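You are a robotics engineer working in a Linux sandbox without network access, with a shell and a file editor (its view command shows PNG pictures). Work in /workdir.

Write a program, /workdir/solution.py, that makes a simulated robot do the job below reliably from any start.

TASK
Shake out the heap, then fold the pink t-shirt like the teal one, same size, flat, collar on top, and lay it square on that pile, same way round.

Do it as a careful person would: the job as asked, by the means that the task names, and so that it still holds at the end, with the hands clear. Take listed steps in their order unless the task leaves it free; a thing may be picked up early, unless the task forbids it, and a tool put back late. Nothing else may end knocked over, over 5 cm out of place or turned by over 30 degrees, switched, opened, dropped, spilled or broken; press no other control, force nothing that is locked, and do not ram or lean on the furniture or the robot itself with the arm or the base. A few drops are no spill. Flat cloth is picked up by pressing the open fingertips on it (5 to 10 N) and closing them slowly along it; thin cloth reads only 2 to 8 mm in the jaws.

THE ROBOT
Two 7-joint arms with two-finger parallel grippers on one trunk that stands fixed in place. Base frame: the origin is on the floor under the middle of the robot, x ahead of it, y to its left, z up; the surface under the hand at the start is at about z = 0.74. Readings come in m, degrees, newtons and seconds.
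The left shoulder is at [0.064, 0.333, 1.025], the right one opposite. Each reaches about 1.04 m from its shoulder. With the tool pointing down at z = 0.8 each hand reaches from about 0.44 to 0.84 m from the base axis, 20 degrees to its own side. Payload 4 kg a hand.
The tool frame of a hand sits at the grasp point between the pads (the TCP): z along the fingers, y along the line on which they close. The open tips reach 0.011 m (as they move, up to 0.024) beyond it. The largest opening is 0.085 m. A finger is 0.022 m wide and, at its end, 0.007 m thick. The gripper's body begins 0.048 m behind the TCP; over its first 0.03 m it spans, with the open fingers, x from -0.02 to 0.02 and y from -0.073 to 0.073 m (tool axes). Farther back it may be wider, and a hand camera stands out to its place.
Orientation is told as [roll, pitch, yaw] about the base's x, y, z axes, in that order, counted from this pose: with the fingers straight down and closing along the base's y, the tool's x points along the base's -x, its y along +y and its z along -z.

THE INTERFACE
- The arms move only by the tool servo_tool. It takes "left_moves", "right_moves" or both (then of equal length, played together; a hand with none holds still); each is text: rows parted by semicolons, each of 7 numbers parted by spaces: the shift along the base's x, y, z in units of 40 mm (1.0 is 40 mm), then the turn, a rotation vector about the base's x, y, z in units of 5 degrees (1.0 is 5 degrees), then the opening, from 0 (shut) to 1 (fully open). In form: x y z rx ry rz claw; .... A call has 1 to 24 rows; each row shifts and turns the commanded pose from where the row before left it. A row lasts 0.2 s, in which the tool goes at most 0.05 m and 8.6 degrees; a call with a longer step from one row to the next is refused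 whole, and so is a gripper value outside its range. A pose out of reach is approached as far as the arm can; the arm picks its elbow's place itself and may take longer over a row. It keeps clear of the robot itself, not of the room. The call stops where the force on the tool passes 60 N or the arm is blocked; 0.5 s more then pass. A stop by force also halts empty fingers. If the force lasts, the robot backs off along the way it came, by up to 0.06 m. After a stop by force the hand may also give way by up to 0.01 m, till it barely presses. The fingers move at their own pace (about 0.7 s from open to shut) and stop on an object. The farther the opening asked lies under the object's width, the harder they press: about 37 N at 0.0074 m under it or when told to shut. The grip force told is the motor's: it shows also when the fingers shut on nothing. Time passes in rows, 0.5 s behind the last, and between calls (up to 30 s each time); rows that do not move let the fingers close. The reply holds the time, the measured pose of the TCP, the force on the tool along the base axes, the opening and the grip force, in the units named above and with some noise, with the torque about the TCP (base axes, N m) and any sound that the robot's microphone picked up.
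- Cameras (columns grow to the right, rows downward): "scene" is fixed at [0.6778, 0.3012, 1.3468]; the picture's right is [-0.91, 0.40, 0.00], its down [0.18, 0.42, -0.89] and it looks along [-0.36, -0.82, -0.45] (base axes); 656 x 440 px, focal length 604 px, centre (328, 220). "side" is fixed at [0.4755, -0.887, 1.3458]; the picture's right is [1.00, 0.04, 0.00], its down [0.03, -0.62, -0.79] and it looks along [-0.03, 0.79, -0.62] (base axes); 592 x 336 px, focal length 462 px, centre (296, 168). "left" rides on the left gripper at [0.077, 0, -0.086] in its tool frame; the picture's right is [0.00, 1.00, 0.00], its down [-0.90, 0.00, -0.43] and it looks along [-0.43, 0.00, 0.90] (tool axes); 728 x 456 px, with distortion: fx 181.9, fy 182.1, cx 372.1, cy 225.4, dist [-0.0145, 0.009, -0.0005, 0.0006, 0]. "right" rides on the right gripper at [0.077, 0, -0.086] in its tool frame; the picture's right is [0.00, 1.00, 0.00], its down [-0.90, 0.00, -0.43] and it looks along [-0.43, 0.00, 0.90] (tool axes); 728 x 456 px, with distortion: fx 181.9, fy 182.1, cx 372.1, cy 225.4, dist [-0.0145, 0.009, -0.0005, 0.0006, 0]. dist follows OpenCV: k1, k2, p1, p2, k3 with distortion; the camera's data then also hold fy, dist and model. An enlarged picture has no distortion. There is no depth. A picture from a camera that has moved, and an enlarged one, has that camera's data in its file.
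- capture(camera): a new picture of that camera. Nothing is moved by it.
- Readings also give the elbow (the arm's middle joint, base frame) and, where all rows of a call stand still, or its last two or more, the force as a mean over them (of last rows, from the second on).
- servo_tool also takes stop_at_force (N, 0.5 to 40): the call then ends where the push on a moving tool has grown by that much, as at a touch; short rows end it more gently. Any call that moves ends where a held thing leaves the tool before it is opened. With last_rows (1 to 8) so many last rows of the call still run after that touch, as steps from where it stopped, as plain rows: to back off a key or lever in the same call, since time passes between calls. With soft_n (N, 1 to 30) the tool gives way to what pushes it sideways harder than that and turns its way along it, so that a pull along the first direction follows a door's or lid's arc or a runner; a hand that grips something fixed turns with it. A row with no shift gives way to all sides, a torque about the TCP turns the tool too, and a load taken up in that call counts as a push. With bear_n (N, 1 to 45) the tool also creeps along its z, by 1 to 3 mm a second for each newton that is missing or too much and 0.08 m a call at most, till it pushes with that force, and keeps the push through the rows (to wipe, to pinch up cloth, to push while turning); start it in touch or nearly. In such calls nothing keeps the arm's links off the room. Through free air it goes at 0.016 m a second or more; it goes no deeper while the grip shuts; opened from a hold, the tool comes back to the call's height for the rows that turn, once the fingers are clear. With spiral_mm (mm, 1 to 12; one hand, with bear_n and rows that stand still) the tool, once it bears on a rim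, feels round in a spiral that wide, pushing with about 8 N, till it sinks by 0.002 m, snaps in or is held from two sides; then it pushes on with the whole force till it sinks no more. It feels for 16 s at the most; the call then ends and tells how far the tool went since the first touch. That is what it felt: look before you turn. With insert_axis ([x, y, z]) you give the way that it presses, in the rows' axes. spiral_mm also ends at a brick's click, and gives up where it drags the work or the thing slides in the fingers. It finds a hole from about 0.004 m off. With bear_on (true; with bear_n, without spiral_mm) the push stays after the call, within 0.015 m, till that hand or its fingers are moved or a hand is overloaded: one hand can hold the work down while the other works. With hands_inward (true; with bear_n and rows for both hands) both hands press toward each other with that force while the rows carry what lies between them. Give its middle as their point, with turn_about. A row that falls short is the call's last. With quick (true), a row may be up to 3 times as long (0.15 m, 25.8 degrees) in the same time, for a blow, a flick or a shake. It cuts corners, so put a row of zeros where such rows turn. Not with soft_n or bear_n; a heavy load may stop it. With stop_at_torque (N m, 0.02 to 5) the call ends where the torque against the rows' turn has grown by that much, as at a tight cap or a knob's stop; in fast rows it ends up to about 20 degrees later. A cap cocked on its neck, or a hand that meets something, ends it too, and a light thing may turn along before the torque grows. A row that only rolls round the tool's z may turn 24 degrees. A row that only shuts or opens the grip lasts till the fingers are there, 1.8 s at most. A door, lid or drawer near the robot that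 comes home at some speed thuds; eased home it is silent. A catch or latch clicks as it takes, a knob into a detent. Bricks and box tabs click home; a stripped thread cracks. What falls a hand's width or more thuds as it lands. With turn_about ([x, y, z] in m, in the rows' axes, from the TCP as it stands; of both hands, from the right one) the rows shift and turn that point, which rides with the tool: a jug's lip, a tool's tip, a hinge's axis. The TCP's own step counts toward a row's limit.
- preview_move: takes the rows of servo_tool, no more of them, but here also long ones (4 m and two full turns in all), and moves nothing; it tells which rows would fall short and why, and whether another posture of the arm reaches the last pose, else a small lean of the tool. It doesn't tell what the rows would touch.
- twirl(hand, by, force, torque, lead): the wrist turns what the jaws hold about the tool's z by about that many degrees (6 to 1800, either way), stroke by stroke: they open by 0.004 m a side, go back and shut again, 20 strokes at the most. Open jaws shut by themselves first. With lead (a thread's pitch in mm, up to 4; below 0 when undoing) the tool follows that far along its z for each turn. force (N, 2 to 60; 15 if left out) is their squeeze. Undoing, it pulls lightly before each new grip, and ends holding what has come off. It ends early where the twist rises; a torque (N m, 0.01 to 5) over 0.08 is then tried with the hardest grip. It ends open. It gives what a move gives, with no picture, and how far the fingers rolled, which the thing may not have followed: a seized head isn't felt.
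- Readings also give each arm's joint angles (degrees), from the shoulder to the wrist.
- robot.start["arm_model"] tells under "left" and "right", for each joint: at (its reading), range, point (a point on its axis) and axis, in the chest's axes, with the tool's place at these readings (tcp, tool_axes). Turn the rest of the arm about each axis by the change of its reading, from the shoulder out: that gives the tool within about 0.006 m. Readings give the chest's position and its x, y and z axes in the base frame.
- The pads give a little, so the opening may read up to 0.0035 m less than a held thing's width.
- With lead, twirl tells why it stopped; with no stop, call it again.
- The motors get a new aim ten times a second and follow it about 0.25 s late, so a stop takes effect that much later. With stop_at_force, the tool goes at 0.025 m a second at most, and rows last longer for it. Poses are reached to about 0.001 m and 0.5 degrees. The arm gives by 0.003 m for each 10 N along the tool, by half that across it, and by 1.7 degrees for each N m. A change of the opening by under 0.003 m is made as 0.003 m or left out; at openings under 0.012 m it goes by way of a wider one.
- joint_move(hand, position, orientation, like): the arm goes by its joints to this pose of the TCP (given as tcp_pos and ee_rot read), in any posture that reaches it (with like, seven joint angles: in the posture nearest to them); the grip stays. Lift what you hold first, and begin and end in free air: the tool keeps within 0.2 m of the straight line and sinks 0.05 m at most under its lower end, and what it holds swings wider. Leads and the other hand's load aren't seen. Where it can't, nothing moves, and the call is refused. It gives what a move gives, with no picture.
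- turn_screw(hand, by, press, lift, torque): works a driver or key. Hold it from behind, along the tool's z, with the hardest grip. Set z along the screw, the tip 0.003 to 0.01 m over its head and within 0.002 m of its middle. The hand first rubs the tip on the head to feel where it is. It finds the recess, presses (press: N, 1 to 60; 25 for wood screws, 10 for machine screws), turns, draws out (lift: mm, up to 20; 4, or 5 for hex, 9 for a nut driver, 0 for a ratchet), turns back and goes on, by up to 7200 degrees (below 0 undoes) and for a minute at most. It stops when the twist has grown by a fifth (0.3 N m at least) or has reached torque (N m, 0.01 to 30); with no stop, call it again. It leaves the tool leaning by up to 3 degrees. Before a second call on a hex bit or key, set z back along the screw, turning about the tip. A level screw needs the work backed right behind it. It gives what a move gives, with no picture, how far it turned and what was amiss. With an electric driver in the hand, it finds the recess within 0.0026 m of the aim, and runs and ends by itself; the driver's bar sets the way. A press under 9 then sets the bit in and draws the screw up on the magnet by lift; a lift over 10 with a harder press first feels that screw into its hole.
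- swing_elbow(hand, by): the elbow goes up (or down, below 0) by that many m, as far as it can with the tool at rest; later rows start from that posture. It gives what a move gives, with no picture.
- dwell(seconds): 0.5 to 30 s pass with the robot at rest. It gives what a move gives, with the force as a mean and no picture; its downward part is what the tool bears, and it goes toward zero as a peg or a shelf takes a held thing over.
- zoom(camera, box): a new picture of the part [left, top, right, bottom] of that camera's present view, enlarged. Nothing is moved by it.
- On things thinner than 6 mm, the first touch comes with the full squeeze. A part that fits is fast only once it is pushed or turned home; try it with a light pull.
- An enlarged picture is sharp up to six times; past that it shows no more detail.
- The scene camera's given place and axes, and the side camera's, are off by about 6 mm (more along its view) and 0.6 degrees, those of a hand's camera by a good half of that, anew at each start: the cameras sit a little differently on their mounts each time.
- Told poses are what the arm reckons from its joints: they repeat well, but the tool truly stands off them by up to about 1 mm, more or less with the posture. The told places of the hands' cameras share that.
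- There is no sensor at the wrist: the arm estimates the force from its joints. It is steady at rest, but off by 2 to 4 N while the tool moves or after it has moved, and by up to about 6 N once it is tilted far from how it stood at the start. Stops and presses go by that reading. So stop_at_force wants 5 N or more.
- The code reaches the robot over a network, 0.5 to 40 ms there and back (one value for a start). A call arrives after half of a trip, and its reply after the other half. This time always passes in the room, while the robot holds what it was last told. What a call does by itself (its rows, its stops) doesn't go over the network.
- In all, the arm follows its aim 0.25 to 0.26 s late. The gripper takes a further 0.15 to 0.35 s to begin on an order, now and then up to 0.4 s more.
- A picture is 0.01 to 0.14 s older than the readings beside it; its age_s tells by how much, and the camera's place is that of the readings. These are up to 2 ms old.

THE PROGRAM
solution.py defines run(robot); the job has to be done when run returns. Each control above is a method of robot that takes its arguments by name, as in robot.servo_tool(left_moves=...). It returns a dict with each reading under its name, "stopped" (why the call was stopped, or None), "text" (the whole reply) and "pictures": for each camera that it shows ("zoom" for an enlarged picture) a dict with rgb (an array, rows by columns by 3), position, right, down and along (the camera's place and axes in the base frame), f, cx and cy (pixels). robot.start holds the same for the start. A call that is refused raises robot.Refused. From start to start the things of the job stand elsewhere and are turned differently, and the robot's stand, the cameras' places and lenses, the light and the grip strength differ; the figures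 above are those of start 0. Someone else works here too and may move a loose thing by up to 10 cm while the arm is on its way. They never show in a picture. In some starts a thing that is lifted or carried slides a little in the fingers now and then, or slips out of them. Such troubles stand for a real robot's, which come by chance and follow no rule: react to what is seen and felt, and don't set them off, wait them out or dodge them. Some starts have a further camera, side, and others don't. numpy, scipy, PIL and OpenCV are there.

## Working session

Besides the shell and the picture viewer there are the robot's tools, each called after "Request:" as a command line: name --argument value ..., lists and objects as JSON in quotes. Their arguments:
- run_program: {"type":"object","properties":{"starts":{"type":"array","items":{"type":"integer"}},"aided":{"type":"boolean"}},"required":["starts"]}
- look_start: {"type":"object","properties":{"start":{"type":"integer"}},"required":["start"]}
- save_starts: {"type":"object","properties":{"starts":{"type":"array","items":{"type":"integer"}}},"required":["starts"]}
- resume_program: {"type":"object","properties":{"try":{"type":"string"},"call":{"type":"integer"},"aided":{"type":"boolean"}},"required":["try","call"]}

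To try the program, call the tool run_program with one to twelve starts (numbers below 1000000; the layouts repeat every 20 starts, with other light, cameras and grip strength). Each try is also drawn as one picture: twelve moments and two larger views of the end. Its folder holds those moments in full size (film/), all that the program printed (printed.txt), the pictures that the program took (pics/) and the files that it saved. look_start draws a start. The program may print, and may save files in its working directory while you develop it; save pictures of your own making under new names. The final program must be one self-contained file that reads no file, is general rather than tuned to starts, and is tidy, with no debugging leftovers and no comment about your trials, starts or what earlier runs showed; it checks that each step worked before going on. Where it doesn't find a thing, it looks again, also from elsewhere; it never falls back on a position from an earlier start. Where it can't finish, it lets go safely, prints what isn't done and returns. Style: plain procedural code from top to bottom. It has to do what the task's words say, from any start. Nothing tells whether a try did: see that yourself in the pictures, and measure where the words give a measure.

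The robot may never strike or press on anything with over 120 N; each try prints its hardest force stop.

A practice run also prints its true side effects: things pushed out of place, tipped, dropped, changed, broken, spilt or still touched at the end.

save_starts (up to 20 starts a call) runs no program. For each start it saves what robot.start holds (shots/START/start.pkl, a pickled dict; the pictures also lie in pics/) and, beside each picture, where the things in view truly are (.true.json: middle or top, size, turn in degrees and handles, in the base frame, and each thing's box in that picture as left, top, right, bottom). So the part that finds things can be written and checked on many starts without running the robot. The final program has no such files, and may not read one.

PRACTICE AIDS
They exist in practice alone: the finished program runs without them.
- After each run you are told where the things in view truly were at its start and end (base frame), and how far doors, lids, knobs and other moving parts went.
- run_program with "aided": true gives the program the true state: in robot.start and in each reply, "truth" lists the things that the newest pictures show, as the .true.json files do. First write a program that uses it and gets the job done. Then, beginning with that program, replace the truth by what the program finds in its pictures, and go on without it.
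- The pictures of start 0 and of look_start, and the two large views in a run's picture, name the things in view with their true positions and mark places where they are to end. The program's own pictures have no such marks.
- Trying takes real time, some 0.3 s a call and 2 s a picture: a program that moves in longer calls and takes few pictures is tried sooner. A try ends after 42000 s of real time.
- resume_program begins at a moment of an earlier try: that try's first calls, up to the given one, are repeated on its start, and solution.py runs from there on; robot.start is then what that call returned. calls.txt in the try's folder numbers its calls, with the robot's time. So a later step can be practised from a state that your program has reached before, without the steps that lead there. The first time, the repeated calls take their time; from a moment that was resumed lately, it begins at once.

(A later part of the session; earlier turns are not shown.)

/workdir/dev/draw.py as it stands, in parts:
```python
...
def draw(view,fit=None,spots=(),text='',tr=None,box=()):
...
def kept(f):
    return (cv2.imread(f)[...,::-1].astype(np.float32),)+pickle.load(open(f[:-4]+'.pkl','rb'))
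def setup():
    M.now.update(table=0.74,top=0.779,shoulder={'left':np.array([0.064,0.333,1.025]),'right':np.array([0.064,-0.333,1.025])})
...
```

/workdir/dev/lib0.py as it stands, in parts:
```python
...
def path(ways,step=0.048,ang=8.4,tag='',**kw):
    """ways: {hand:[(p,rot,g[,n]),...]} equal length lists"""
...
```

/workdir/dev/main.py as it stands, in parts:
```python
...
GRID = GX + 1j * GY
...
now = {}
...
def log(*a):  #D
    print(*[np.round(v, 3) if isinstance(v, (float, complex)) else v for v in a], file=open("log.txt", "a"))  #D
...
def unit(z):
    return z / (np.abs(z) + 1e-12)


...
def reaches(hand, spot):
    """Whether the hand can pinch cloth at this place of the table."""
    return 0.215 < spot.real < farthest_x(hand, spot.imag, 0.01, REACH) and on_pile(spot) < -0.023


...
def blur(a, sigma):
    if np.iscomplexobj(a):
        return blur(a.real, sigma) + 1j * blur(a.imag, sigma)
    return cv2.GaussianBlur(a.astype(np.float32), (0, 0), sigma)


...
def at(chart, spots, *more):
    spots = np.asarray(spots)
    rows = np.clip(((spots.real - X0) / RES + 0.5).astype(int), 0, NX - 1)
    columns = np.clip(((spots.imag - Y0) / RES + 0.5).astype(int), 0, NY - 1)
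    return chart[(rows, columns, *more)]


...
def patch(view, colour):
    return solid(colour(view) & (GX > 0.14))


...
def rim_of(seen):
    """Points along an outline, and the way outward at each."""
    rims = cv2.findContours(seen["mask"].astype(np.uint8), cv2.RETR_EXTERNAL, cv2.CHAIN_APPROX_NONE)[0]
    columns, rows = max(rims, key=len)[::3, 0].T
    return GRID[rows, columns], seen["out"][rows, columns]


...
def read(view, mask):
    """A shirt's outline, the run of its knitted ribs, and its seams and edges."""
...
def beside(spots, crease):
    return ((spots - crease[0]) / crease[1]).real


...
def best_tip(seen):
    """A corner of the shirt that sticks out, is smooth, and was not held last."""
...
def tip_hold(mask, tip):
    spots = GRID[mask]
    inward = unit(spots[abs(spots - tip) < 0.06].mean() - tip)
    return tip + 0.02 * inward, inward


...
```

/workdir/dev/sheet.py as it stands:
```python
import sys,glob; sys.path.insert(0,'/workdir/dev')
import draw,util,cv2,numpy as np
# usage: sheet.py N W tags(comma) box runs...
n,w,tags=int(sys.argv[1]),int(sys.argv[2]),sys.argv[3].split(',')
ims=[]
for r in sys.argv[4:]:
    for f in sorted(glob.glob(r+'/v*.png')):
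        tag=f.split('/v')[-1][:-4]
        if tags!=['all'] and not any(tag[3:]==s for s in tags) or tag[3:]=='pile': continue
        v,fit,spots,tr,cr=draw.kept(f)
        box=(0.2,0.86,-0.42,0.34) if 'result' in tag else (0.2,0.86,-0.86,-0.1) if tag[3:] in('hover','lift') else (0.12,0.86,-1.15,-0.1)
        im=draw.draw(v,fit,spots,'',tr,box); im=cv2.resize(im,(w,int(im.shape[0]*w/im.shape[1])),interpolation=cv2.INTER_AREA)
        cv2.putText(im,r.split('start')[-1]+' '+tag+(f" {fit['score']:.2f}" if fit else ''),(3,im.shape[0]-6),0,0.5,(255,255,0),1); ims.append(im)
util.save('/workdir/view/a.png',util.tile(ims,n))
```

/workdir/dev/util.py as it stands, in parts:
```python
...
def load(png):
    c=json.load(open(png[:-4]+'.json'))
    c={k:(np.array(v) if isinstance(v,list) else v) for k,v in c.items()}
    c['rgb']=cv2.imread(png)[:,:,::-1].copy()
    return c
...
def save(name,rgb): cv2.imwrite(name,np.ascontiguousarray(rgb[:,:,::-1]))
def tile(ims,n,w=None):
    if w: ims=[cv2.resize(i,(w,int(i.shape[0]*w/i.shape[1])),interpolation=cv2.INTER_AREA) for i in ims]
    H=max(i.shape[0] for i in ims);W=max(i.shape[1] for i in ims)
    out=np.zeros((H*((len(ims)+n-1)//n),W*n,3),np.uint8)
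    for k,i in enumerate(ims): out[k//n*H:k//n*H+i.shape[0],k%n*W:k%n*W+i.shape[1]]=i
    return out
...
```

View /workdir/view/a.png

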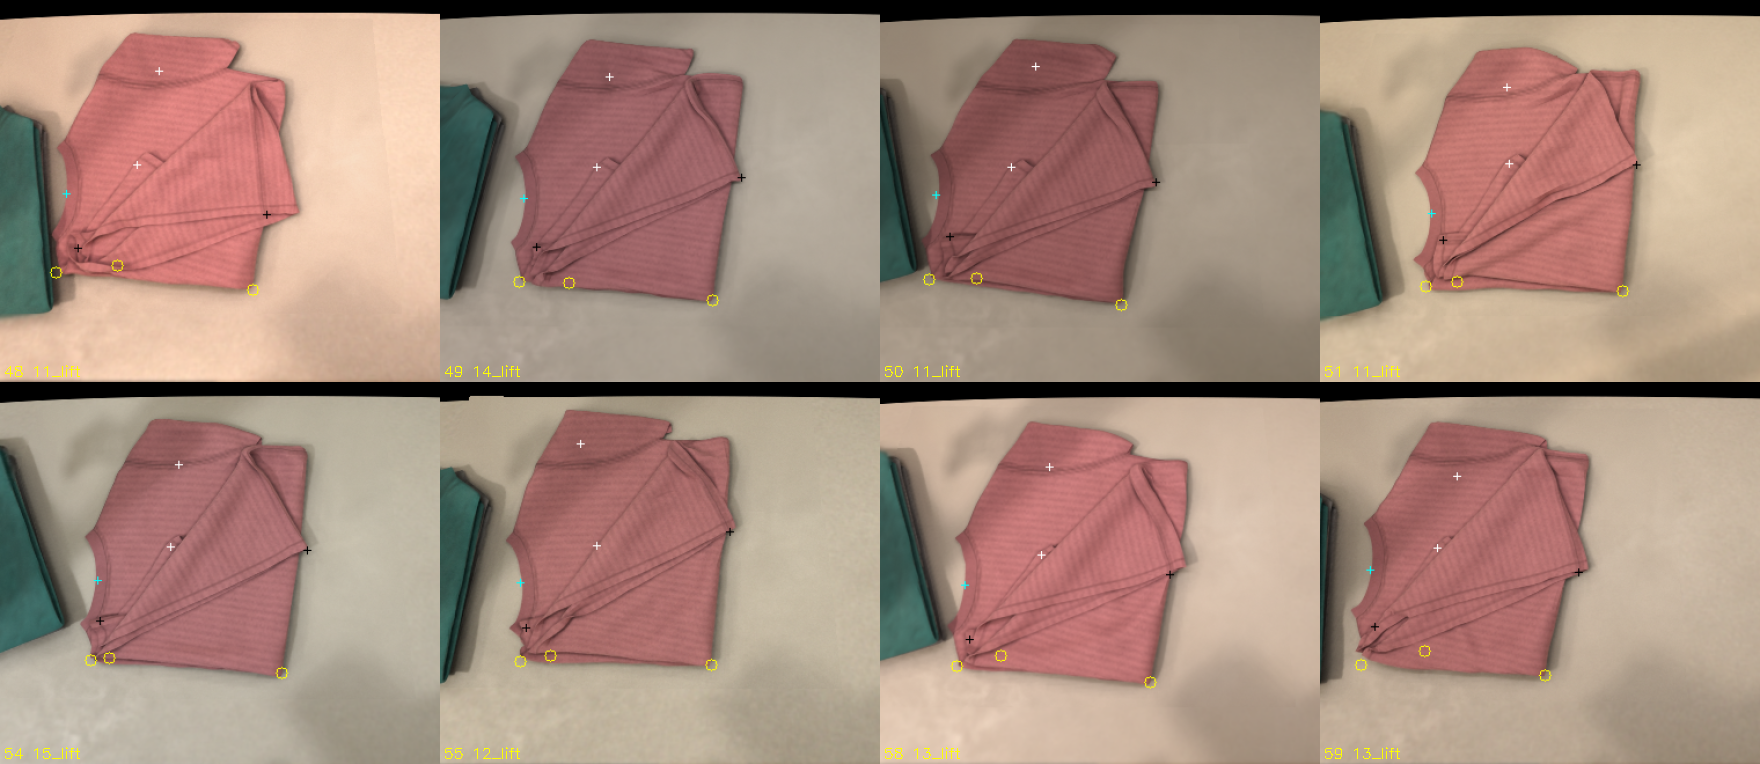

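```bash
cd /workdir; python3 dev/sheet.py 5 380 tip,hem,side runs/023_start56 runs/023_start57 runs/023_start52 runs/023_start53 2>&1 | tail -3; for k in 56 57 52 53; do echo "$k $(grep -E "  length|  span" runs/023_start$k/log.txt | awk '/length/{printf "| L%s ", $2} /span/{printf "%s/%s ", $2, $4}')"; done
```

```text
56 | L0.56 | L0.708 0.608/7.881 | L0.824 0.724/2.05 | L0.748 0.648/1.45 | L0.744 0.644/1.85 0.674/2.85 
57 | L0.636 0.536/2.1 0.566/3.25 | L0.86 0.76/1.25 0.79/1.7 | L0.824 0.724/2.75 0.754/3.85 | L0.844 0.744/1.8 | L0.86 0.76/2.2 0.79/5.05 
52 | L0.556 | L0.748 0.648/4.45 | L0.62 0.52/3.55 | L0.816 0.716/2.65 0.545/1.95 0.575/1.55 0.605/2.35 | L0.672 0.572/1.55 
53 | L0.544 | L0.672 0.572/3.8 | L0.784 0.684/-0.35 0.714/1.15 0.744/2.0 0.774/4.1 | L0.776 0.676/0.15 0.706/1.45 0.736/3.45 0.529/-0.1 0.559/-0.45 0.576/-0.8 | L0.688 0.588/-0.1 0.618/0.55 0.648/1.95 0.678/2.9 
```

View /workdir/view/a.png

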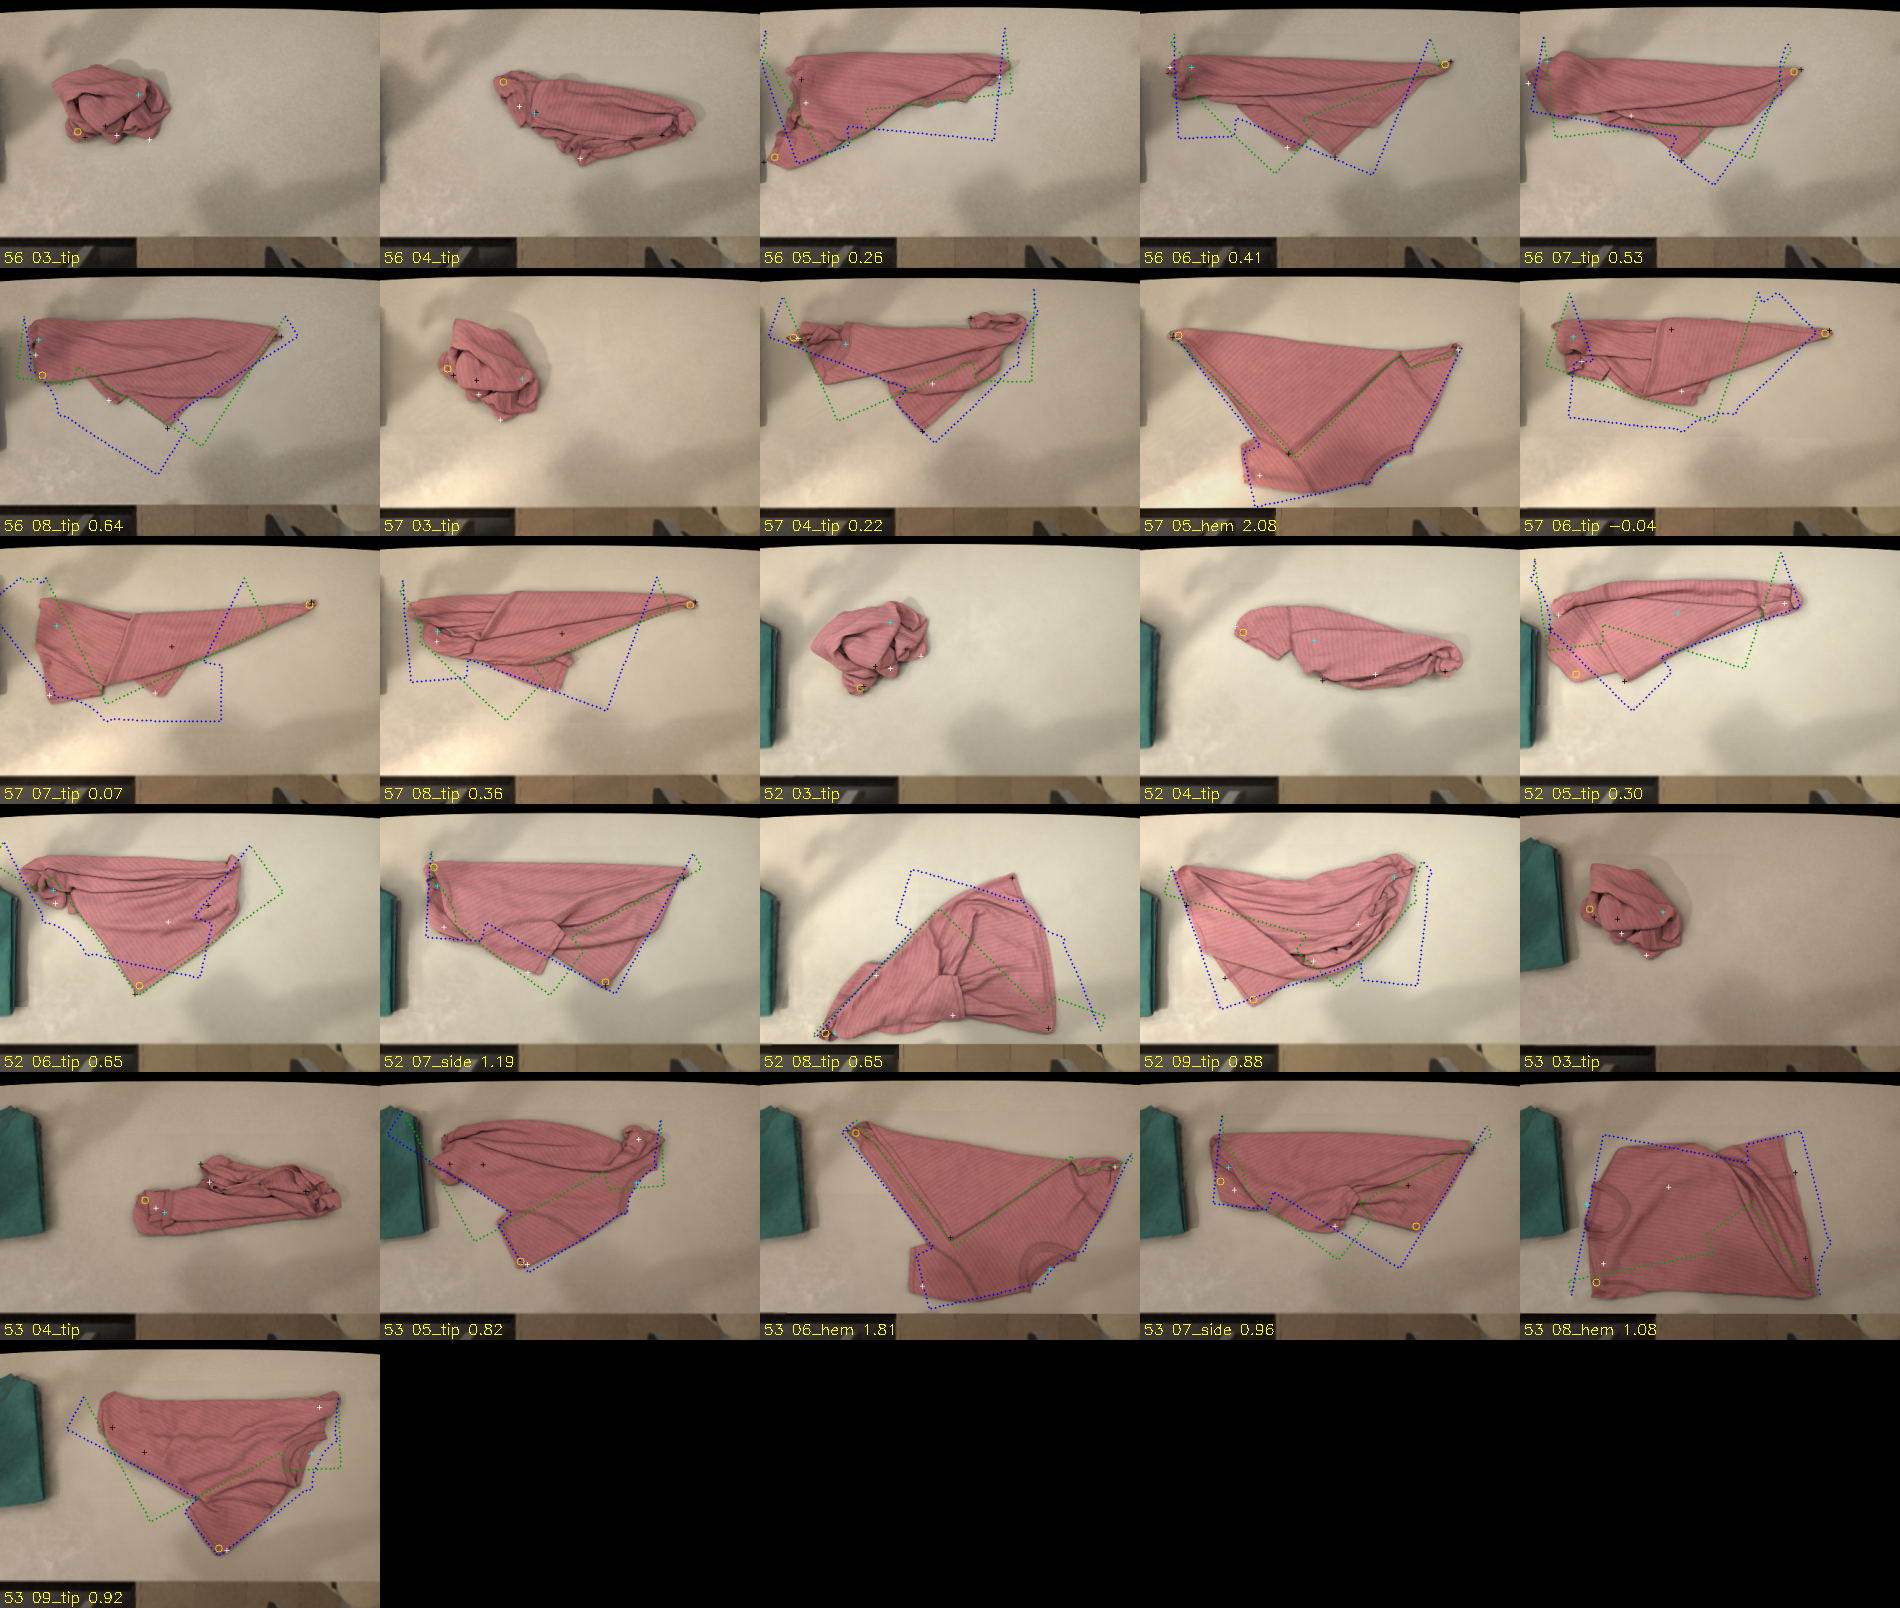

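```bash
cd /workdir; cat > dev/tips.py <<'EOF'
import sys,glob,pickle,numpy as np,re
sys.path.insert(0,'/workdir/dev')
import collections
rows=[]
for r in sorted(glob.glob('/workdir/runs/0[12]*_start*')):
    fs=[f for f in sorted(glob.glob(r+'/v*.pkl')) if re.search(r'_(tip|hem|side|fold_side)\.pkl',f)]
    if len(fs)<2: continue
    ks=[(re.search(r'v\d+_(.*)\.pkl',f).group(1),int(re.search(r'/v(\d+)_',f).group(1)),*pickle.load(open(f,'rb'))) for f in fs]
    line=[]
    for i,(a,b) in enumerate(zip(ks,ks[1:]+[None])):
        tag,n,fit,spots,tr,cr=a[:6]
        if tag in('tip','hem'):
            s=spots[0]; cs=[complex(*c[:2]) for c in tr.get('own_corners',[])]
            near=int(np.argmin([abs(s-c) for c in cs])) if cs else -1
            what=('H','H','S','S')[near]+str(near%2) if cs and abs(s-cs[near])<0.07 else '--'
            if cr:
                loc=(s-cr[0])/cr[1]
                pos='L' if abs(s-cr[0])<0.13 else 'R' if abs(loc.real)<0.08 and abs(loc)>0.45 else 'M'
            else: pos='0'
            nxt=b[0] if b and b[1]==n+1 else None
            line.append(f"{tag}:{pos}:{what}({tr.get('lies_open')})")
            if nxt: rows.append((tag,pos,what[0],nxt,b[4].get('lies_open')))
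        else: line.append(f"{tag}({tr.get('lies_open')})")
    print(r.split('/')[-1],' '.join(line))
c=collections.defaultdict(list)
for t,p,w,n,o in rows: c[(t,p,w)].append(n[0]+str(int(100*o)) if o else n[0])
for k in sorted(c): print(k,len(c[k]),' '.join(c[k]))
EOF
python3 dev/tips.py 2>&1 | cut -c1-260
```

```text
010_start12 tip:0:H0(0.13) tip:M:S1(0.42) side(0.68) fold_side(0.83) side(0.71) fold_side(0.81)
010_start13 tip:0:H0(0.13) tip:L:S0(0.38) side(0.56) fold_side(0.8)
010_start14 tip:0:--(0.13) tip:0:S0(0.17) side(0.62) side(0.81) fold_side(0.82)
010_start15 tip:0:H0(0.13) tip:M:H1(0.32) tip:R:--(0.3) tip:R:--(0.36) side(0.61) tip:M:S0(0.61)
010_start16 tip:0:H0(0.13) tip:0:S0(0.28) side(0.64) fold_side(0.81)
010_start17 tip:0:H0(0.13) tip:0:S0(0.29) side(0.59) side(0.81) fold_side(0.82)
010_start18 tip:0:--(0.13) tip:0:--(0.14) tip:0:H0(0.25) side(0.51) fold_side(0.76) tip:0:S0(0.39)
010_start19 tip:0:H0(0.13) tip:L:S0(0.36) side(0.61) side(0.82) fold_side(0.81) tip:0:--(0.24)
010_start20 tip:0:H0(0.13) tip:R:H0(0.35) tip:L:S0(0.34) side(0.64) side(0.81) fold_side(0.86)
010_start21 tip:0:--(0.13) side(0.45) side(0.6) side(0.82) side(0.85) side(0.47) side(0.74) fold_side(0.75)
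010_start22 tip:0:--(0.13) side(0.43) side(0.58) fold_side(0.83)
010_start23 tip:0:S0(0.13) side(0.64) side(0.83) fold_side(0.75)
019_start24 tip:0:--(0.13) tip:M:H1(0.37) side(0.6) side(0.75) fold_side(0.79)
019_start25 tip:0:H0(0.13) tip:L:S0(0.39) tip:0:--(0.24) tip:M:S1(0.49) hem:M:H1(0.67) side(0.75) fold_side(0.84)
019_start26 tip:0:H0(0.13) tip:L:S0(0.38) tip:M:S1(0.64) hem:L:H1(0.61) side(0.52) tip:L:--(0.54) tip:M:S0(0.59)
019_start27 tip:0:H0(0.13) tip:M:S0(0.35) hem:L:H0(0.54) tip:M:S0(0.45) tip:0:H0(0.2) side(0.51) side(0.81) fold_side(0.79)
019_start28 tip:0:--(0.13) tip:0:H1(0.19) hem:R:H1(0.65) side(0.66) side(0.8) fold_side(0.78)
019_start29 tip:0:H0(0.13) tip:M:H1(0.33) side(0.53) side(0.82) fold_side(0.77) tip:0:--(0.18) hem:M:H0(0.62)
019_start30 tip:0:--(0.13) tip:M:H1(0.38) side(0.57) side(0.69) side(0.77) side(0.76) hem:R:H1(0.76) side(0.62) side(0.76) side(0.77)
019_start31 tip:0:H0(0.13) tip:L:S0(0.4) hem:M:H0(0.66) tip:M:H1(0.44) side(0.73) tip:0:--(0.22) tip:M:S0(0.4)
019_start32 tip:0:H0(0.13) tip:0:S0(0.21) tip:0:S1(0.26) tip:0:--(0.24) hem:M:H1(0.74) side(0.61) side(0.78) fold_side(0.8) tip:0:--(0.18)
019_start33 tip:0:--(0.13) side(0.61) side(0.81) fold_side(0.79) side(0.56) hem:L:--(0.69)
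019_start34 tip:0:H0(0.13) tip:L:S0(0.41) hem:L:H0(0.67) tip:R:H0(0.39) side(0.46) hem:M:--(0.71) hem:M:H0(0.56)
019_start35 tip:0:--(0.13) tip:0:S0(0.18) hem:L:H0(0.65) side(0.64) fold_side(0.78) tip:0:--(0.43) side(0.51) side(0.72)
022_start36 tip:0:H0(0.13) tip:0:S0(0.23) hem:L:H0(0.54) side(0.52) tip:R:H0(0.52) side(0.62) fold_side(0.76)
022_start37 tip:0:H0(0.13) tip:M:H1(0.32) side(0.56) tip:L:--(0.47) hem:M:H0(0.53) side(0.66) fold_side(0.82)
022_start38 tip:0:--(0.13) tip:0:H1(0.27) side(0.63) side(0.77) fold_side(0.82)
022_start39 tip:0:H0(0.13) tip:L:S0(0.44) hem:L:H0(0.61) side(0.48) side(0.8) fold_side(0.78)
022_start40 tip:0:H0(0.13) side(0.46) side(0.76) fold_side(0.8) side(0.73) fold_side(0.8) side(0.72) fold_side(0.72) hem:M:--(0.62)
022_start41 tip:0:--(0.13) tip:0:H0(0.24) side(0.65) fold_side(0.75)
022_start42 tip:0:--(0.13) hem:M:H1(0.46) side(0.62) side(0.78) fold_side(0.81)
022_start43 tip:0:H0(0.13) tip:L:--(0.42) hem:M:H1(0.52) side(0.62) side(0.78) fold_side(0.79)
022_start44 tip:0:--(0.13) hem:M:H1(0.53) side(0.6) side(0.81) side(0.8) fold_side(0.8)
022_start45 tip:0:H0(0.13) tip:L:S0(0.42) hem:L:H0(0.54) side(0.78) side(0.83) fold_side(0.81)
022_start46 tip:0:H0(0.13) tip:L:S0(0.38) hem:L:H0(0.62) tip:L:S0(0.38) hem:M:H0(0.68) side(0.47)
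022_start47 tip:0:H0(0.13) tip:0:S0(0.3) hem:L:--(0.56) tip:L:S0(0.35) tip:R:S0(0.35) hem:L:H0(0.64)
023_start48 tip:0:H0(0.13) tip:M:H1(0.42) side(0.56) fold_side(0.84) side(0.54)
023_start49 tip:0:--(0.13) tip:0:S0(0.18) hem:L:H0(0.66) tip:R:H0(0.4) side(0.75) side(0.85) fold_side(0.8)
023_start50 tip:0:--(0.13) hem:L:H0(0.48) side(0.63) fold_side(0.8) hem:M:H1(0.6)
023_start51 tip:0:H0(0.13) side(0.48) side(0.78) fold_side(0.74) side(0.54)
023_start52 tip:0:H0(0.13) tip:0:S0(0.26) tip:M:--(0.36) tip:M:H1(0.39) side(0.49) tip:L:--(0.51) tip:M:--(0.47)
023_start53 tip:0:H0(0.13) tip:0:S0(0.23) tip:M:S1(0.46) hem:L:H1(0.65) side(0.46) hem:L:S1(0.7) tip:M:S0(0.5)
023_start54 tip:0:H0(0.13) tip:L:S0(0.39) tip:R:S0(0.42) hem:L:H0(0.6) side(0.56) side(0.77) side(0.81) fold_side(0.81)
023_start55 tip:0:H0(0.13) tip:M:H1(0.42) side(0.57) side(0.81) fold_side(0.79) hem:M:H1(0.57)
023_start56 tip:0:H0(0.13) tip:0:--(0.25) tip:M:H0(0.34) tip:R:H0(0.37) tip:R:H0(0.37) tip:L:S0(0.38)
023_start57 tip:0:H0(0.13) tip:L:S0(0.31) hem:L:H0(0.64) tip:R:H0(0.33) tip:R:H0(0.36) tip:R:H0(0.35)
023_start58 tip:0:--(0.13) tip:0:H0(0.26) tip:R:H0(0.42) tip:R:H0(0.39) side(0.64) fold_side(0.82)
023_start59 tip:0:--(0.13) tip:0:--(0.19) tip:0:--(0.18) hem:M:H0(0.52) side(0.59) fold_side(0.76) tip:0:--(0.39)
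('hem', 'L', '-') 1 t35
('hem', 'L', 'H') 13 s52 t45 t39 s64 s52 s48 s78 t38 t40 s63 s46 s56 t33
('hem', 'L', 'S') 1 t50
('hem', 'M', '-') 1 h56
('hem', 'M', 'H') 9 s75 t44 s61 s66 s62 s62 s60 s47 s59
('hem', 'R', 'H') 2 s66 s62
('tip', '0', '-') 26 t17 t14 t25 s45 s43 t37 t49 t19 h62 t38 t40 h74 s61 t18 s51 t27 t24 h46 h53 t18 h48 t34 t26 t19 t18 h52
('tip', '0', 'H') 35 t42 t38 t32 t28 t28 t36 t35 t39 t38 t35 s51 h65 t33 t40 t21 t41 t23 t32 s63 t44 s46 s65 t42 t42 t38 t30 t42 s48 t26 t23 t39 t42 t25 t31 t42
('tip', '0', 'S') 9 s59 t26 t24 h65 h54 h56 h66 t36 t46
('tip', 'L', '-') 4 t59 h53 h52 t47
('tip', 'L', 'S') 13 s61 s64 t24 t64 h66 h67 h61 h54 h62 h68 t35 t42 h64
('tip', 'M', '-') 1 t39
('tip', 'M', 'H') 9 s60 s53 s56 s73 s56 s56 s49 s56 t37
('tip', 'M', 'S') 6 s68 h67 h61 h54 t20 h65
('tip', 'R', '-') 2 t36 s61
('tip', 'R', 'H') 10 t34 s46 s62 s75 t37 t38 t36 t35 t39 s64
('tip', 'R', 'S') 2 h64 h60
```

```bash
cd /workdir; sed -n 1,40p dev/draw.py; cat > dev/tips2.py <<'EOF'
import sys,glob,pickle,numpy as np,re,cv2
sys.path.insert(0,'/workdir/dev')
import main as M, draw, util, collections
M.now.update(table=0.74,top=0.779,shoulder={"left":np.array([0.064,0.333,1.025]),"right":np.array([0.062,-0.335,1.025])})
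out=[]
for r in sorted(glob.glob('/workdir/runs/0[12]*_start*')):
    try: log=open(r+'/log.txt').read()
    except: continue
    m=re.findall(r"  pile \((.*?)\) (\S+) (\S+) (\S+)",log)
    if not m: continue
    m=m[-1]; M.now['pile']=dict(middle=complex(m[0]),axis=np.exp(1j*np.radians(float(m[1]))),length=float(m[2]),width=float(m[3]))
    for f in sorted(glob.glob(r+'/v*_tip.png')):
        v,fit,spots,tr,cr=draw.kept(f)
        if not cr or abs(cr[1]-1)<1e-6: continue
        seen=M.read(v.astype(np.float32),M.patch(v.astype(np.float32),M.is_pink))
        sp=M.GRID[seen['mask']]; loc=(sp-cr[0])/cr[1]; far=loc[abs(loc.real)<0.03]; right=cr[0]+cr[1]*1j*far.imag[np.argmax(abs(far.imag))]*0.97
        out.append((r.split('/')[-1]+f.split('/v')[-1][:2],dict(M.now['pile']),{k:seen[k] for k in('mask','out','ribs','spots','depth')},cr[0],right,tr,v.astype(np.uint8)))
pickle.dump(out,open('/tmp/tips.pkl','wb')); print(len(out))
EOF
python3 dev/tips2.py; cat > dev/tips3.py <<'EOF'
import sys,pickle,numpy as np,collections,cv2
sys.path.insert(0,'/workdir/dev')
import main as M,util
M.now.update(table=0.74,top=0.779,shoulder={"left":np.array([0.064,0.333,1.025]),"right":np.array([0.062,-0.335,1.025])})
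D=pickle.load(open('/tmp/tips.pkl','rb'))
for w in((0.5,0.5),(0.5,1.5),(0.7,1.5),(0.9,1.5),(1.5,1.5)):
    c=collections.Counter()
    for name,pile,seen,l,r,tr,v in D:
        M.now['pile']=pile; M.now['avoid']=[(l,w[0]),(r,w[1])]
        s,_=M.best_tip(seen); cs=[complex(*x[:2]) for x in tr['own_corners']]; k=int(np.argmin([abs(s-x) for x in cs]))
        c[('L' if abs(s-l)<0.13 else 'R' if abs(s-r)<0.13 else 'M')+('HHSS'[k] if abs(s-cs[k])<0.07 else '-')]+=1
    print(w,sorted(c.items()))
EOF
python3 dev/tips3.py
```

```text
import sys,pickle,glob; sys.path.insert(0,'/workdir/dev')
import util,numpy as np,cv2
import main as M
def px(p): return (int(round((p.imag-M.Y0)/M.RES)),int(round((p.real-M.X0)/M.RES)))
def show(a,x0=0.12,x1=0.86,y0=-1.15,y1=-0.1):
    return np.ascontiguousarray(a[int((x0-M.X0)/M.RES):int((x1-M.X0)/M.RES),int((y0-M.Y0)/M.RES):int((y1-M.Y0)/M.RES)][::-1,::-1])
def draw(view,fit=None,spots=(),text='',tr=None,box=()):
    im=np.clip(view,0,255).astype(np.uint8).copy()
    if fit:
        q=M.both_sides(M.dots(M.OUTLINE,0.012)[0]); z=M.on_table(fit,q)[0]; over=M.beside(fit['origin']+fit['axis']*q,fit['fold'])<0
        for p,o in zip(z,over): cv2.circle(im,px(p),1,(0,160,0) if o else (0,0,255),-1)
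    for p in spots: cv2.circle(im,px(p),5,(255,255,0),1)
    if tr and 'own_corners' in tr:
        for p,c in zip(tr['own_corners']+[tr['neck']],[(0,0,0),(0,0,0),(255,255,255),(255,255,255),(0,255,255)]): cv2.drawMarker(im,px(complex(*p[:2])),c,cv2.MARKER_CROSS,7)
    im=show(im,*box)
    for i,s in enumerate(text.split('\n')): cv2.putText(im,s,(3,14+16*i),0,0.48,(0,0,0),1)
    return im
def kept(f):
    return (cv2.imread(f)[...,::-1].astype(np.float32),)+pickle.load(open(f[:-4]+'.pkl','rb'))
def setup():
    M.now.update(table=0.74,top=0.779,shoulder={'left':np.array([0.064,0.333,1.025]),'right':np.array([0.064,-0.333,1.025])})
def sheet(runs,n=5,w=None,skip=('pile',),only=None):
    ims=[]
    for r in runs:
        for f in sorted(glob.glob(r+'/v*.png')):
            tag=f.split('/v')[-1][:-4]
            if any(s in tag for s in skip) or (only and not any(s in tag for s in only)): continue
            v,fit,spots,tr,cr=kept(f)
            ims.append(draw(v,fit,spots,r.split('start')[-1]+' '+tag+(f" {fit['score']:.2f}" if fit else '')+(f" open {tr.get('lies_open')}" if tr else ''),tr,(0.12,0.86,-0.75,0.3) if 'result' in tag else ()))
    util.save('/workdir/view/a.png',util.tile(ims,n,w))
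if __name__=='__main__': sheet(sys.argv[2:],int(sys.argv[1]),380)
51
(0.5, 0.5) [('L-', 2), ('LS', 15), ('M-', 3), ('MH', 11), ('MS', 8), ('R-', 2), ('RH', 10)]
(0.5, 1.5) [('L-', 2), ('LS', 18), ('M-', 3), ('MH', 15), ('MS', 13)]
(0.7, 1.5) [('LS', 7), ('M-', 7), ('MH', 25), ('MS', 12)]
(0.9, 1.5) [('M-', 8), ('MH', 30), ('MS', 13)]
(1.5, 1.5) [('M-', 8), ('MH', 31), ('MS', 12)]
```

```bash
cd /workdir; cat > dev/tips4.py <<'EOF'
import sys,pickle,numpy as np,collections,cv2
sys.path.insert(0,'/workdir/dev')
import main as M,util,draw
draw.setup()
D=pickle.load(open('/tmp/tips.pkl','rb')); ims=[]
for name,pile,seen,l,r,tr,v in D:
    M.now['pile']=pile; ss=[]
    for w in((0.5,0.5),(0.7,1.5),(0.9,1.5)):
        M.now['avoid']=[(l,w[0]),(r,w[1])]; ss.append(M.best_tip(seen)[0])
    if abs(ss[0]-ss[2])<0.03: continue
    v=v.copy(); cv2.circle(v,draw.px(ss[0]),9,(255,0,0),1); cv2.circle(v,draw.px(ss[1]),8,(0,255,0),1)
    im=draw.draw(v,None,[ss[2]],name[:3]+name[9:],tr,(0.2,0.76,-1.1,-0.15)); ims.append(cv2.resize(im,(380,int(im.shape[0]*380/im.shape[1])),interpolation=cv2.INTER_AREA))
util.save('/workdir/view/a.png',util.tile(ims,5)); print(len(ims))
EOF
python3 dev/tips4.py
```

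```text
31
```

View /workdir/view/a.png

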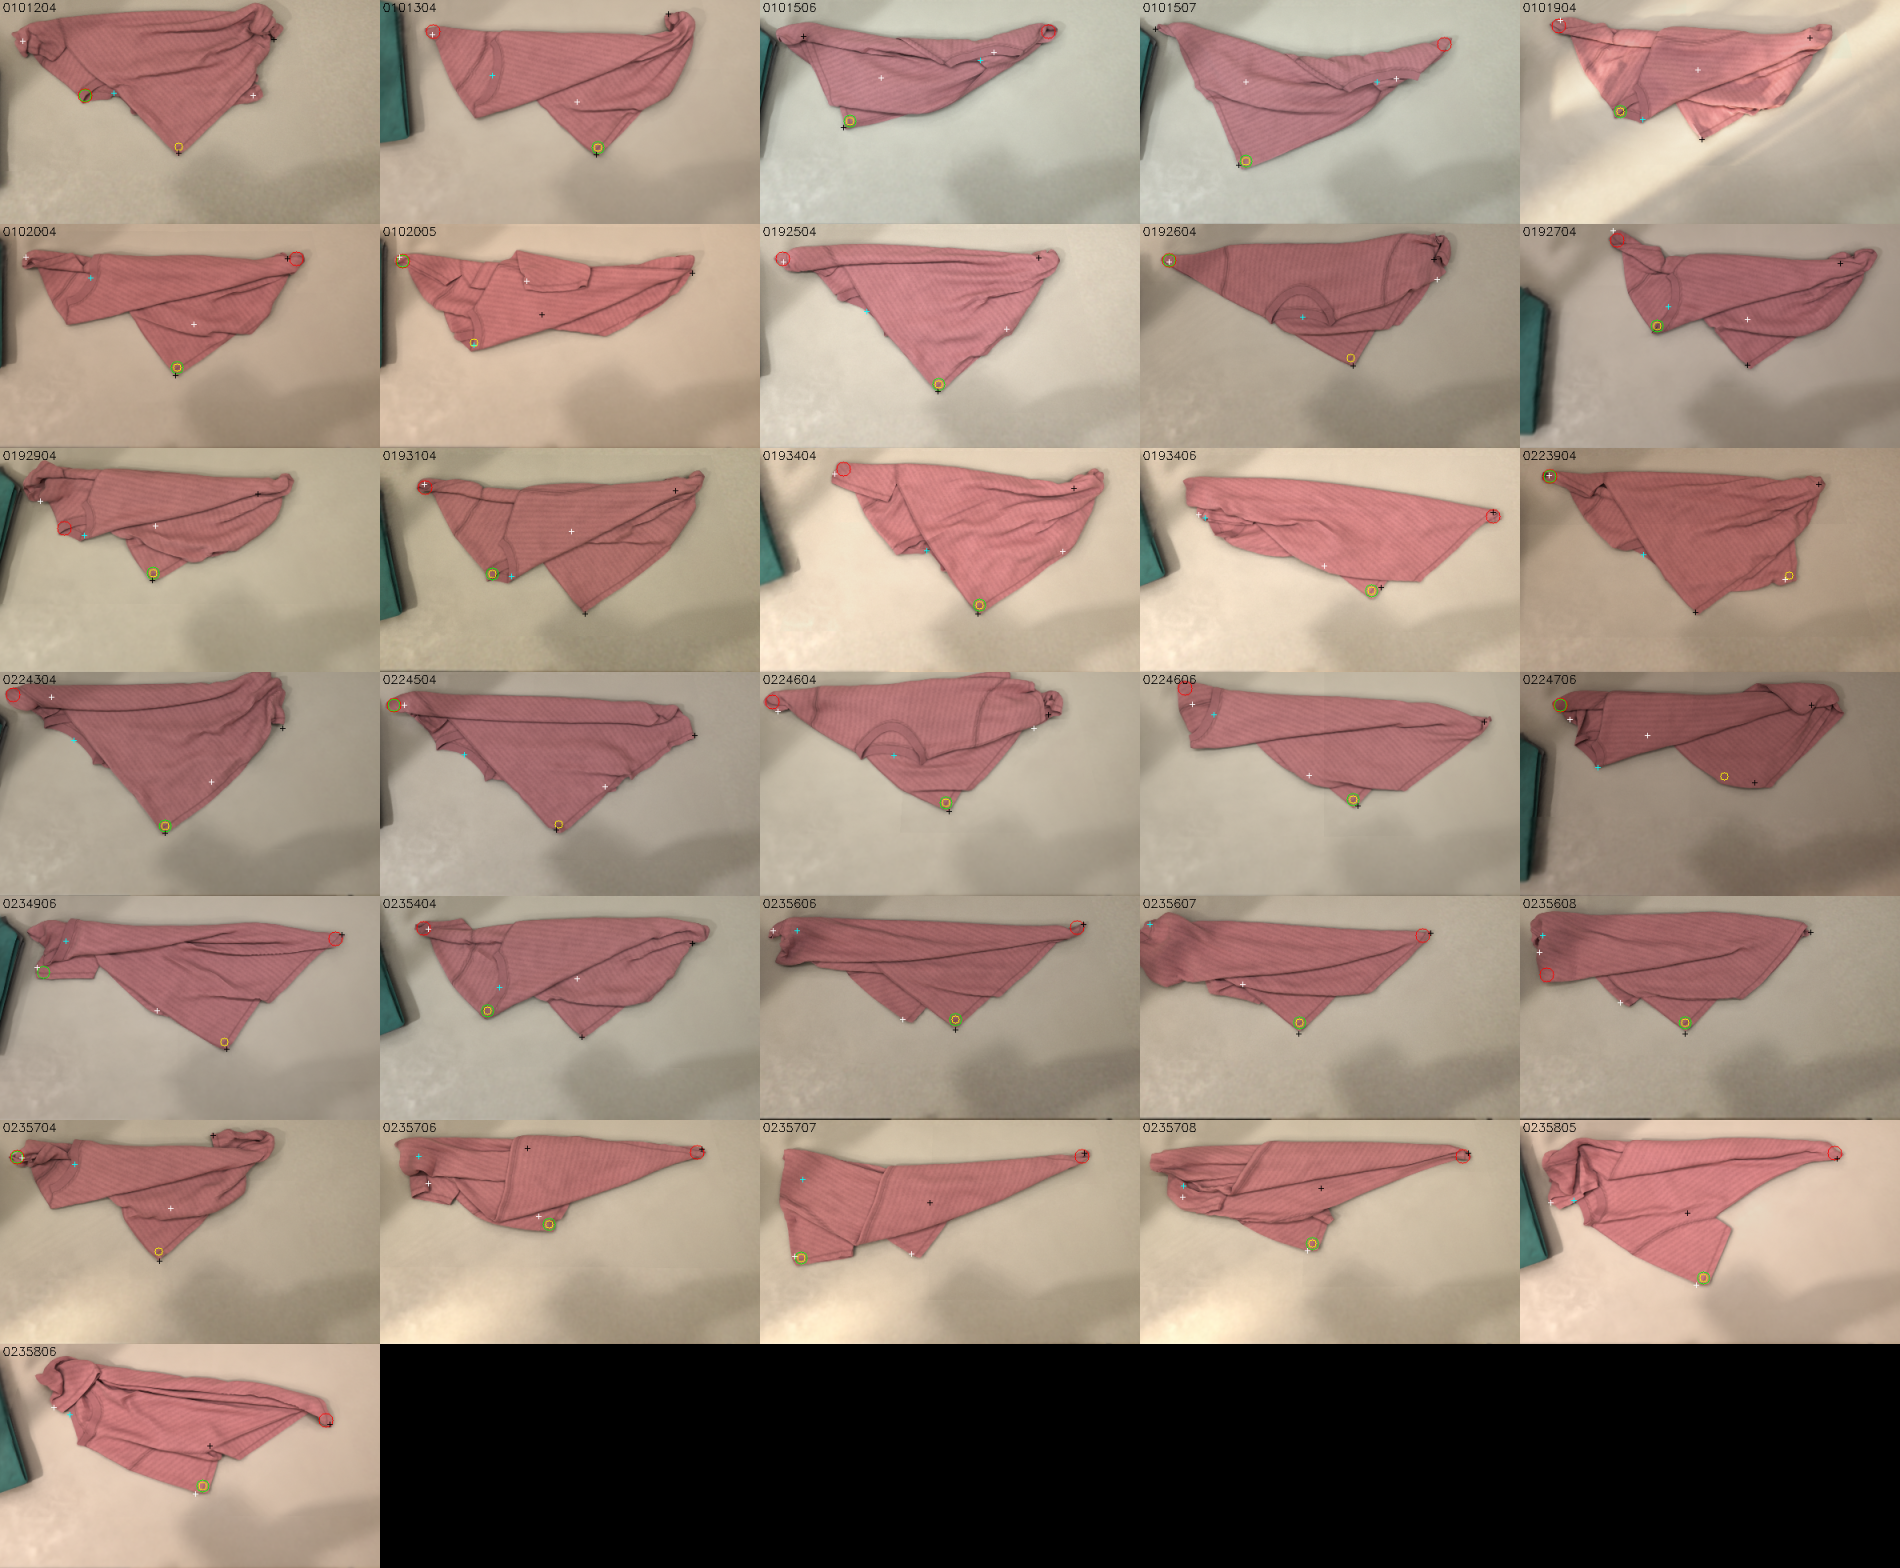

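```bash
cd /workdir; cat > dev/tips5.py <<'EOF'
import sys,pickle,numpy as np,collections,cv2
sys.path.insert(0,'/workdir/dev')
import main as M,util,draw
from main import *
draw.setup()
D=pickle.load(open('/tmp/tips.pkl','rb'))
def best(seen,l,r,w,k,far):
    spots = rim_of(seen)[0]
    bulk = blur(seen["mask"], 14)
    smooth = abs(blur(seen["ribs"] * seen["mask"], 14)) / (bulk + 1e-6)
    worth = at(0.4 * smooth - 3 * bulk, spots) + far * abs(spots - seen["spots"].mean()) + k*beside(spots,(l,unit(1j*(l-r))))
    for spot, weight in zip((l,r),w): worth -= weight * np.exp(-(abs(spots - spot) / 0.15) ** 2)
    for tip in spots[np.argsort(-worth)]:
        spot, inward = tip_hold(seen["mask"], tip)
        if reaches("right", spot): return spot
for w,k,far in(((0.9,1.5),1.5,1.5),((0.9,1.5),3,1.5),((0,0),3,0),((0,0),4,0),((0,0),6,0),((0,0),4,0.5)):
    c=collections.Counter(); bad=[]
    for name,pile,seen,l,r,tr,v in D:
        M.now['pile']=pile
        s=best(seen,l,r,w,k,far); cs=[complex(*x[:2]) for x in tr['own_corners']]; j=int(np.argmin([abs(s-x) for x in cs]))
        key=('L' if abs(s-l)<0.13 else 'R' if abs(s-r)<0.13 else 'M')+('HHSS'[j] if abs(s-cs[j])<0.07 else '-'); c[key]+=1
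        if key not in('MH','MS'): bad.append(name[:3]+name[9:])
    print(w,k,far,sorted(c.items()),bad)
EOF
python3 dev/tips5.py
```

```text
(0.9, 1.5) 1.5 1.5 [('M-', 8), ('MH', 32), ('MS', 11)] ['0101904', '0102005', '0192704', '0193104', '0224706', '0235205', '0235209', '0235404']
(0.9, 1.5) 3 1.5 [('M-', 5), ('MH', 35), ('MS', 11)] ['0102005', '0224706', '0235205', '0235209', '0235404']
(0, 0) 3 0 [('M-', 5), ('MH', 35), ('MS', 11)] ['0102005', '0224706', '0235205', '0235209', '0235404']
(0, 0) 4 0 [('M-', 4), ('MH', 36), ('MS', 11)] ['0102005', '0224706', '0235205', '0235209']
(0, 0) 6 0 [('M-', 4), ('MH', 36), ('MS', 11)] ['0102005', '0224706', '0235205', '0235209']
(0, 0) 4 0.5 [('M-', 4), ('MH', 36), ('MS', 11)] ['0102005', '0224706', '0235205', '0235209']
```

```bash
cd /workdir; for k in 48 50 51 55; do echo == $k; grep -A2 -E "^\[smooth" runs/023_start$k/log.txt | grep -v "^--" | sed -E 's/ q\[.*//' | tr '\n' ' ' | sed 's/  */ /g; s/\[smooth/\n[smooth/g' | cut -c1-240; echo; done; for r in runs/023_start*; do echo "$r $(awk '/^\[/{for(i=1;i<=NF;i++) if($i=="real") t+=$(i+1)} /  kept/{printf "%s@%d ", substr($2,4), t} END{print "end@" t}' $r/log.txt | sed 's/pile@[0-9]* //g; s/hover@[0-9]* //g')"; done; cat dev/true.py; grep -h "kept.*result" runs/023_start50/log.txt | tail -1
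```

```text
== 48

[smooth over 8r] real 20 sim 279.8 (+4.1) l:[0.5666, -0.1307, 0.869] F[0.0, 1.5, 0.2] w0.0 g24.9 r:[0.3715, -0.1503, 0.8665] F[2.3, 0.6, -2.1] w0.0 g26.8 
[smooth down 2r] real 255 sim 282.5 (+2.7) l:[0.5664, -0.1369, 0.8138] F[-0.7, 0.4, 3.3] w0.0 g24.6 r:[0.3725, -0.1549, 0.8119] F[1.4, 0.3, 3.3] w0.0 g26.7 
[smooth up 5r] real 230 sim 284.4 (+1.9) l:[0.5679, -0.1614, 0.9979] F[0.7, 0.4, 0.2] w0.0 g24.9 r:[0.3752, -0.1855, 0.9959] F[2.3, 2.4, -2.7] w0.0 g26.7 

== 50

[smooth over 8r] real 15 sim 282.6 (+3.8) l:[0.6274, -0.0742, 0.8666] F[0.2, 0.9, 1.5] w0.0 g18.0 r:[0.4392, -0.1216, 0.867] F[-1.4, -0.9, -1.6] w0.0 g18.4 
[smooth down 2r] real 94 sim 285.4 (+2.8) l:[0.6283, -0.081, 0.8125] F[-0.5, 0.5, 3.5] w0.0 g18.3 r:[0.4399, -0.1264, 0.812] F[-2.3, -1.0, 5.5] w0.0 g19.2 
[smooth up 5r] real 81 sim 287.8 (+2.4) l:[0.6331, -0.1059, 0.995] F[1.0, -1.2, 1.5] w0.0 g17.8 r:[0.4468, -0.1562, 0.9962] F[-1.4, -1.8, -0.4] w0.0 g19.1 

== 51

[smooth over 8r] real 17 sim 272.3 (+3.2) l:[0.5707, -0.1291, 0.8666] F[0.7, -0.6, 0.0] w0.0 g19.0 r:[0.3788, -0.174, 0.867] F[-2.4, 0.2, -0.7] w0.0 g17.4 
[smooth down 2r] real 201 sim 275.1 (+2.8) l:[0.571, -0.1356, 0.8125] F[-0.1, 1.2, 2.2] w0.0 g18.9 r:[0.3801, -0.1791, 0.8125] F[0.0, -0.8, 3.4] w0.0 g17.9 
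[smooth up 5r] real 325 sim 276.9 (+1.8) l:[0.5752, -0.1602, 0.9959] F[-0.4, -0.6, -2.5] w0.0 g18.3 r:[0.3863, -0.2089, 0.9961] F[-0.8, 1.4, -1.3] w0.0 g17.5 

== 55

[smooth over 8r] real 10 sim 306.1 (+3.4) l:[0.5966, -0.1209, 0.8679] F[-0.8, 0.0, -0.2] w0.0 g23.1 r:[0.4047, -0.0885, 0.8677] F[1.1, 0.4, 0.2] w0.0 g23.5 
[smooth down 2r] real 97 sim 308.9 (+2.8) l:[0.5952, -0.1266, 0.8123] F[-1.8, -0.5, 2.1] w0.0 g23.1 r:[0.4041, -0.094, 0.8131] F[1.9, 0.9, 3.3] w0.0 g23.8 
[smooth up 5r] real 98 sim 310.9 (+2.0) l:[0.5887, -0.1518, 0.9972] F[0.4, -0.4, -0.2] w0.0 g23.2 r:[0.3986, -0.1237, 0.9973] F[1.6, -0.1, -0.7] w0.0 g23.6 

runs/023_start48 tip@180 tip@2228 side@3328 fold_side@4254 half@4810 lift@5429 result@7094 result@7654 side@9980 end@9980
runs/023_start49 tip@166 tip@2014 hem@3196 tip@4668 side@5906 side@6571 fold_side@7915 half@8457 lift@9662 result@11096 end@11096
runs/023_start50 tip@172 hem@2299 side@3730 fold_side@4493 half@5121 lift@5729 result@8065 result@8307 hem@10776 end@10776
runs/023_start51 tip@180 side@2356 side@3153 fold_side@4030 half@4706 lift@5412 result@7046 result@7679 side@9880 end@9880
runs/023_start52 tip@156 tip@1695 tip@3002 tip@4723 side@5776 tip@6489 tip@8437 end@8437
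runs/023_start53 tip@172 tip@1560 tip@3089 hem@4625 side@5882 hem@6494 tip@8700 end@8700
runs/023_start54 tip@175 tip@2400 tip@3477 hem@4874 side@5893 side@6576 side@7815 fold_side@8490 half@9804 lift@10706 result@11623 end@11623
runs/023_start55 tip@178 tip@2388 side@3366 side@4185 fold_side@4974 half@5533 lift@6131 result@8350 result@8627 hem@11000 end@11000
runs/023_start56 tip@181 tip@1474 tip@3082 tip@4567 tip@5965 tip@7953 end@7953
runs/023_start57 tip@170 tip@2346 hem@3344 tip@4751 tip@6123 tip@8072 end@8072
runs/023_start58 tip@164 tip@2521 tip@4103 tip@5480 side@6819 fold_side@8171 half@9011 lift@10015 result@11239 end@11239
runs/023_start59 tip@170 tip@1349 tip@3219 hem@4902 side@6146 fold_side@7101 half@8306 lift@9386 tip@9454 end@9454
import sys,glob,re; sys.path.insert(0,'/workdir/dev')
import draw,numpy as np
for r in sys.argv[1:]:
    log=open(r+'/log.txt').read()
    t=re.findall(r"teal t-shirt', 'centre': \[(\S+), (\S+), .*?'yaw': (\S+),",log)
    if not t: continue
    for f in sorted(glob.glob(r+'/v*result.png')):
        v,fit,spots,tr,cr=draw.kept(f)
        mid=complex(float(t[-1][0]),float(t[-1][1])); ax=np.exp(1j*np.radians(float(t[-1][2])+90))
        L=lambda p:(lambda z:f"({z.real:+.3f} {z.imag:+.3f} {p[2]-.779:.3f})")((complex(*p[:2])-mid)/ax)
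        if tr: print(f[5:-11],'h %.3f'%(tr['top_z']-.779),'mean %.3f'%(tr['centre'][2]-.779),'neck',L(tr['neck']),'corners',*map(L,tr['corners']),'hem',*map(L,tr['own_corners'][:2]))
  kept 13_result area 0.094 {'name': 'pink t-shirt', 'centre': [0.513, -0.015, 0.792], 'corners': [[0.322, 0.055, 0.796], [0.397, -0.175, 0.805], [0.707, -0.103, 0.783], [0.656, 0.157, 0.795]], 'top_z': 0.814, 'own_corners': [[0.634, 0.004, 0.791], [0.681, -0.044, 0.781], [0.563, 0.077, 0.799], [0.568, -0.07, 0.78]], 'lies_open': 0.27, 'neck': [0.688, 0.042, 0.781]}
```

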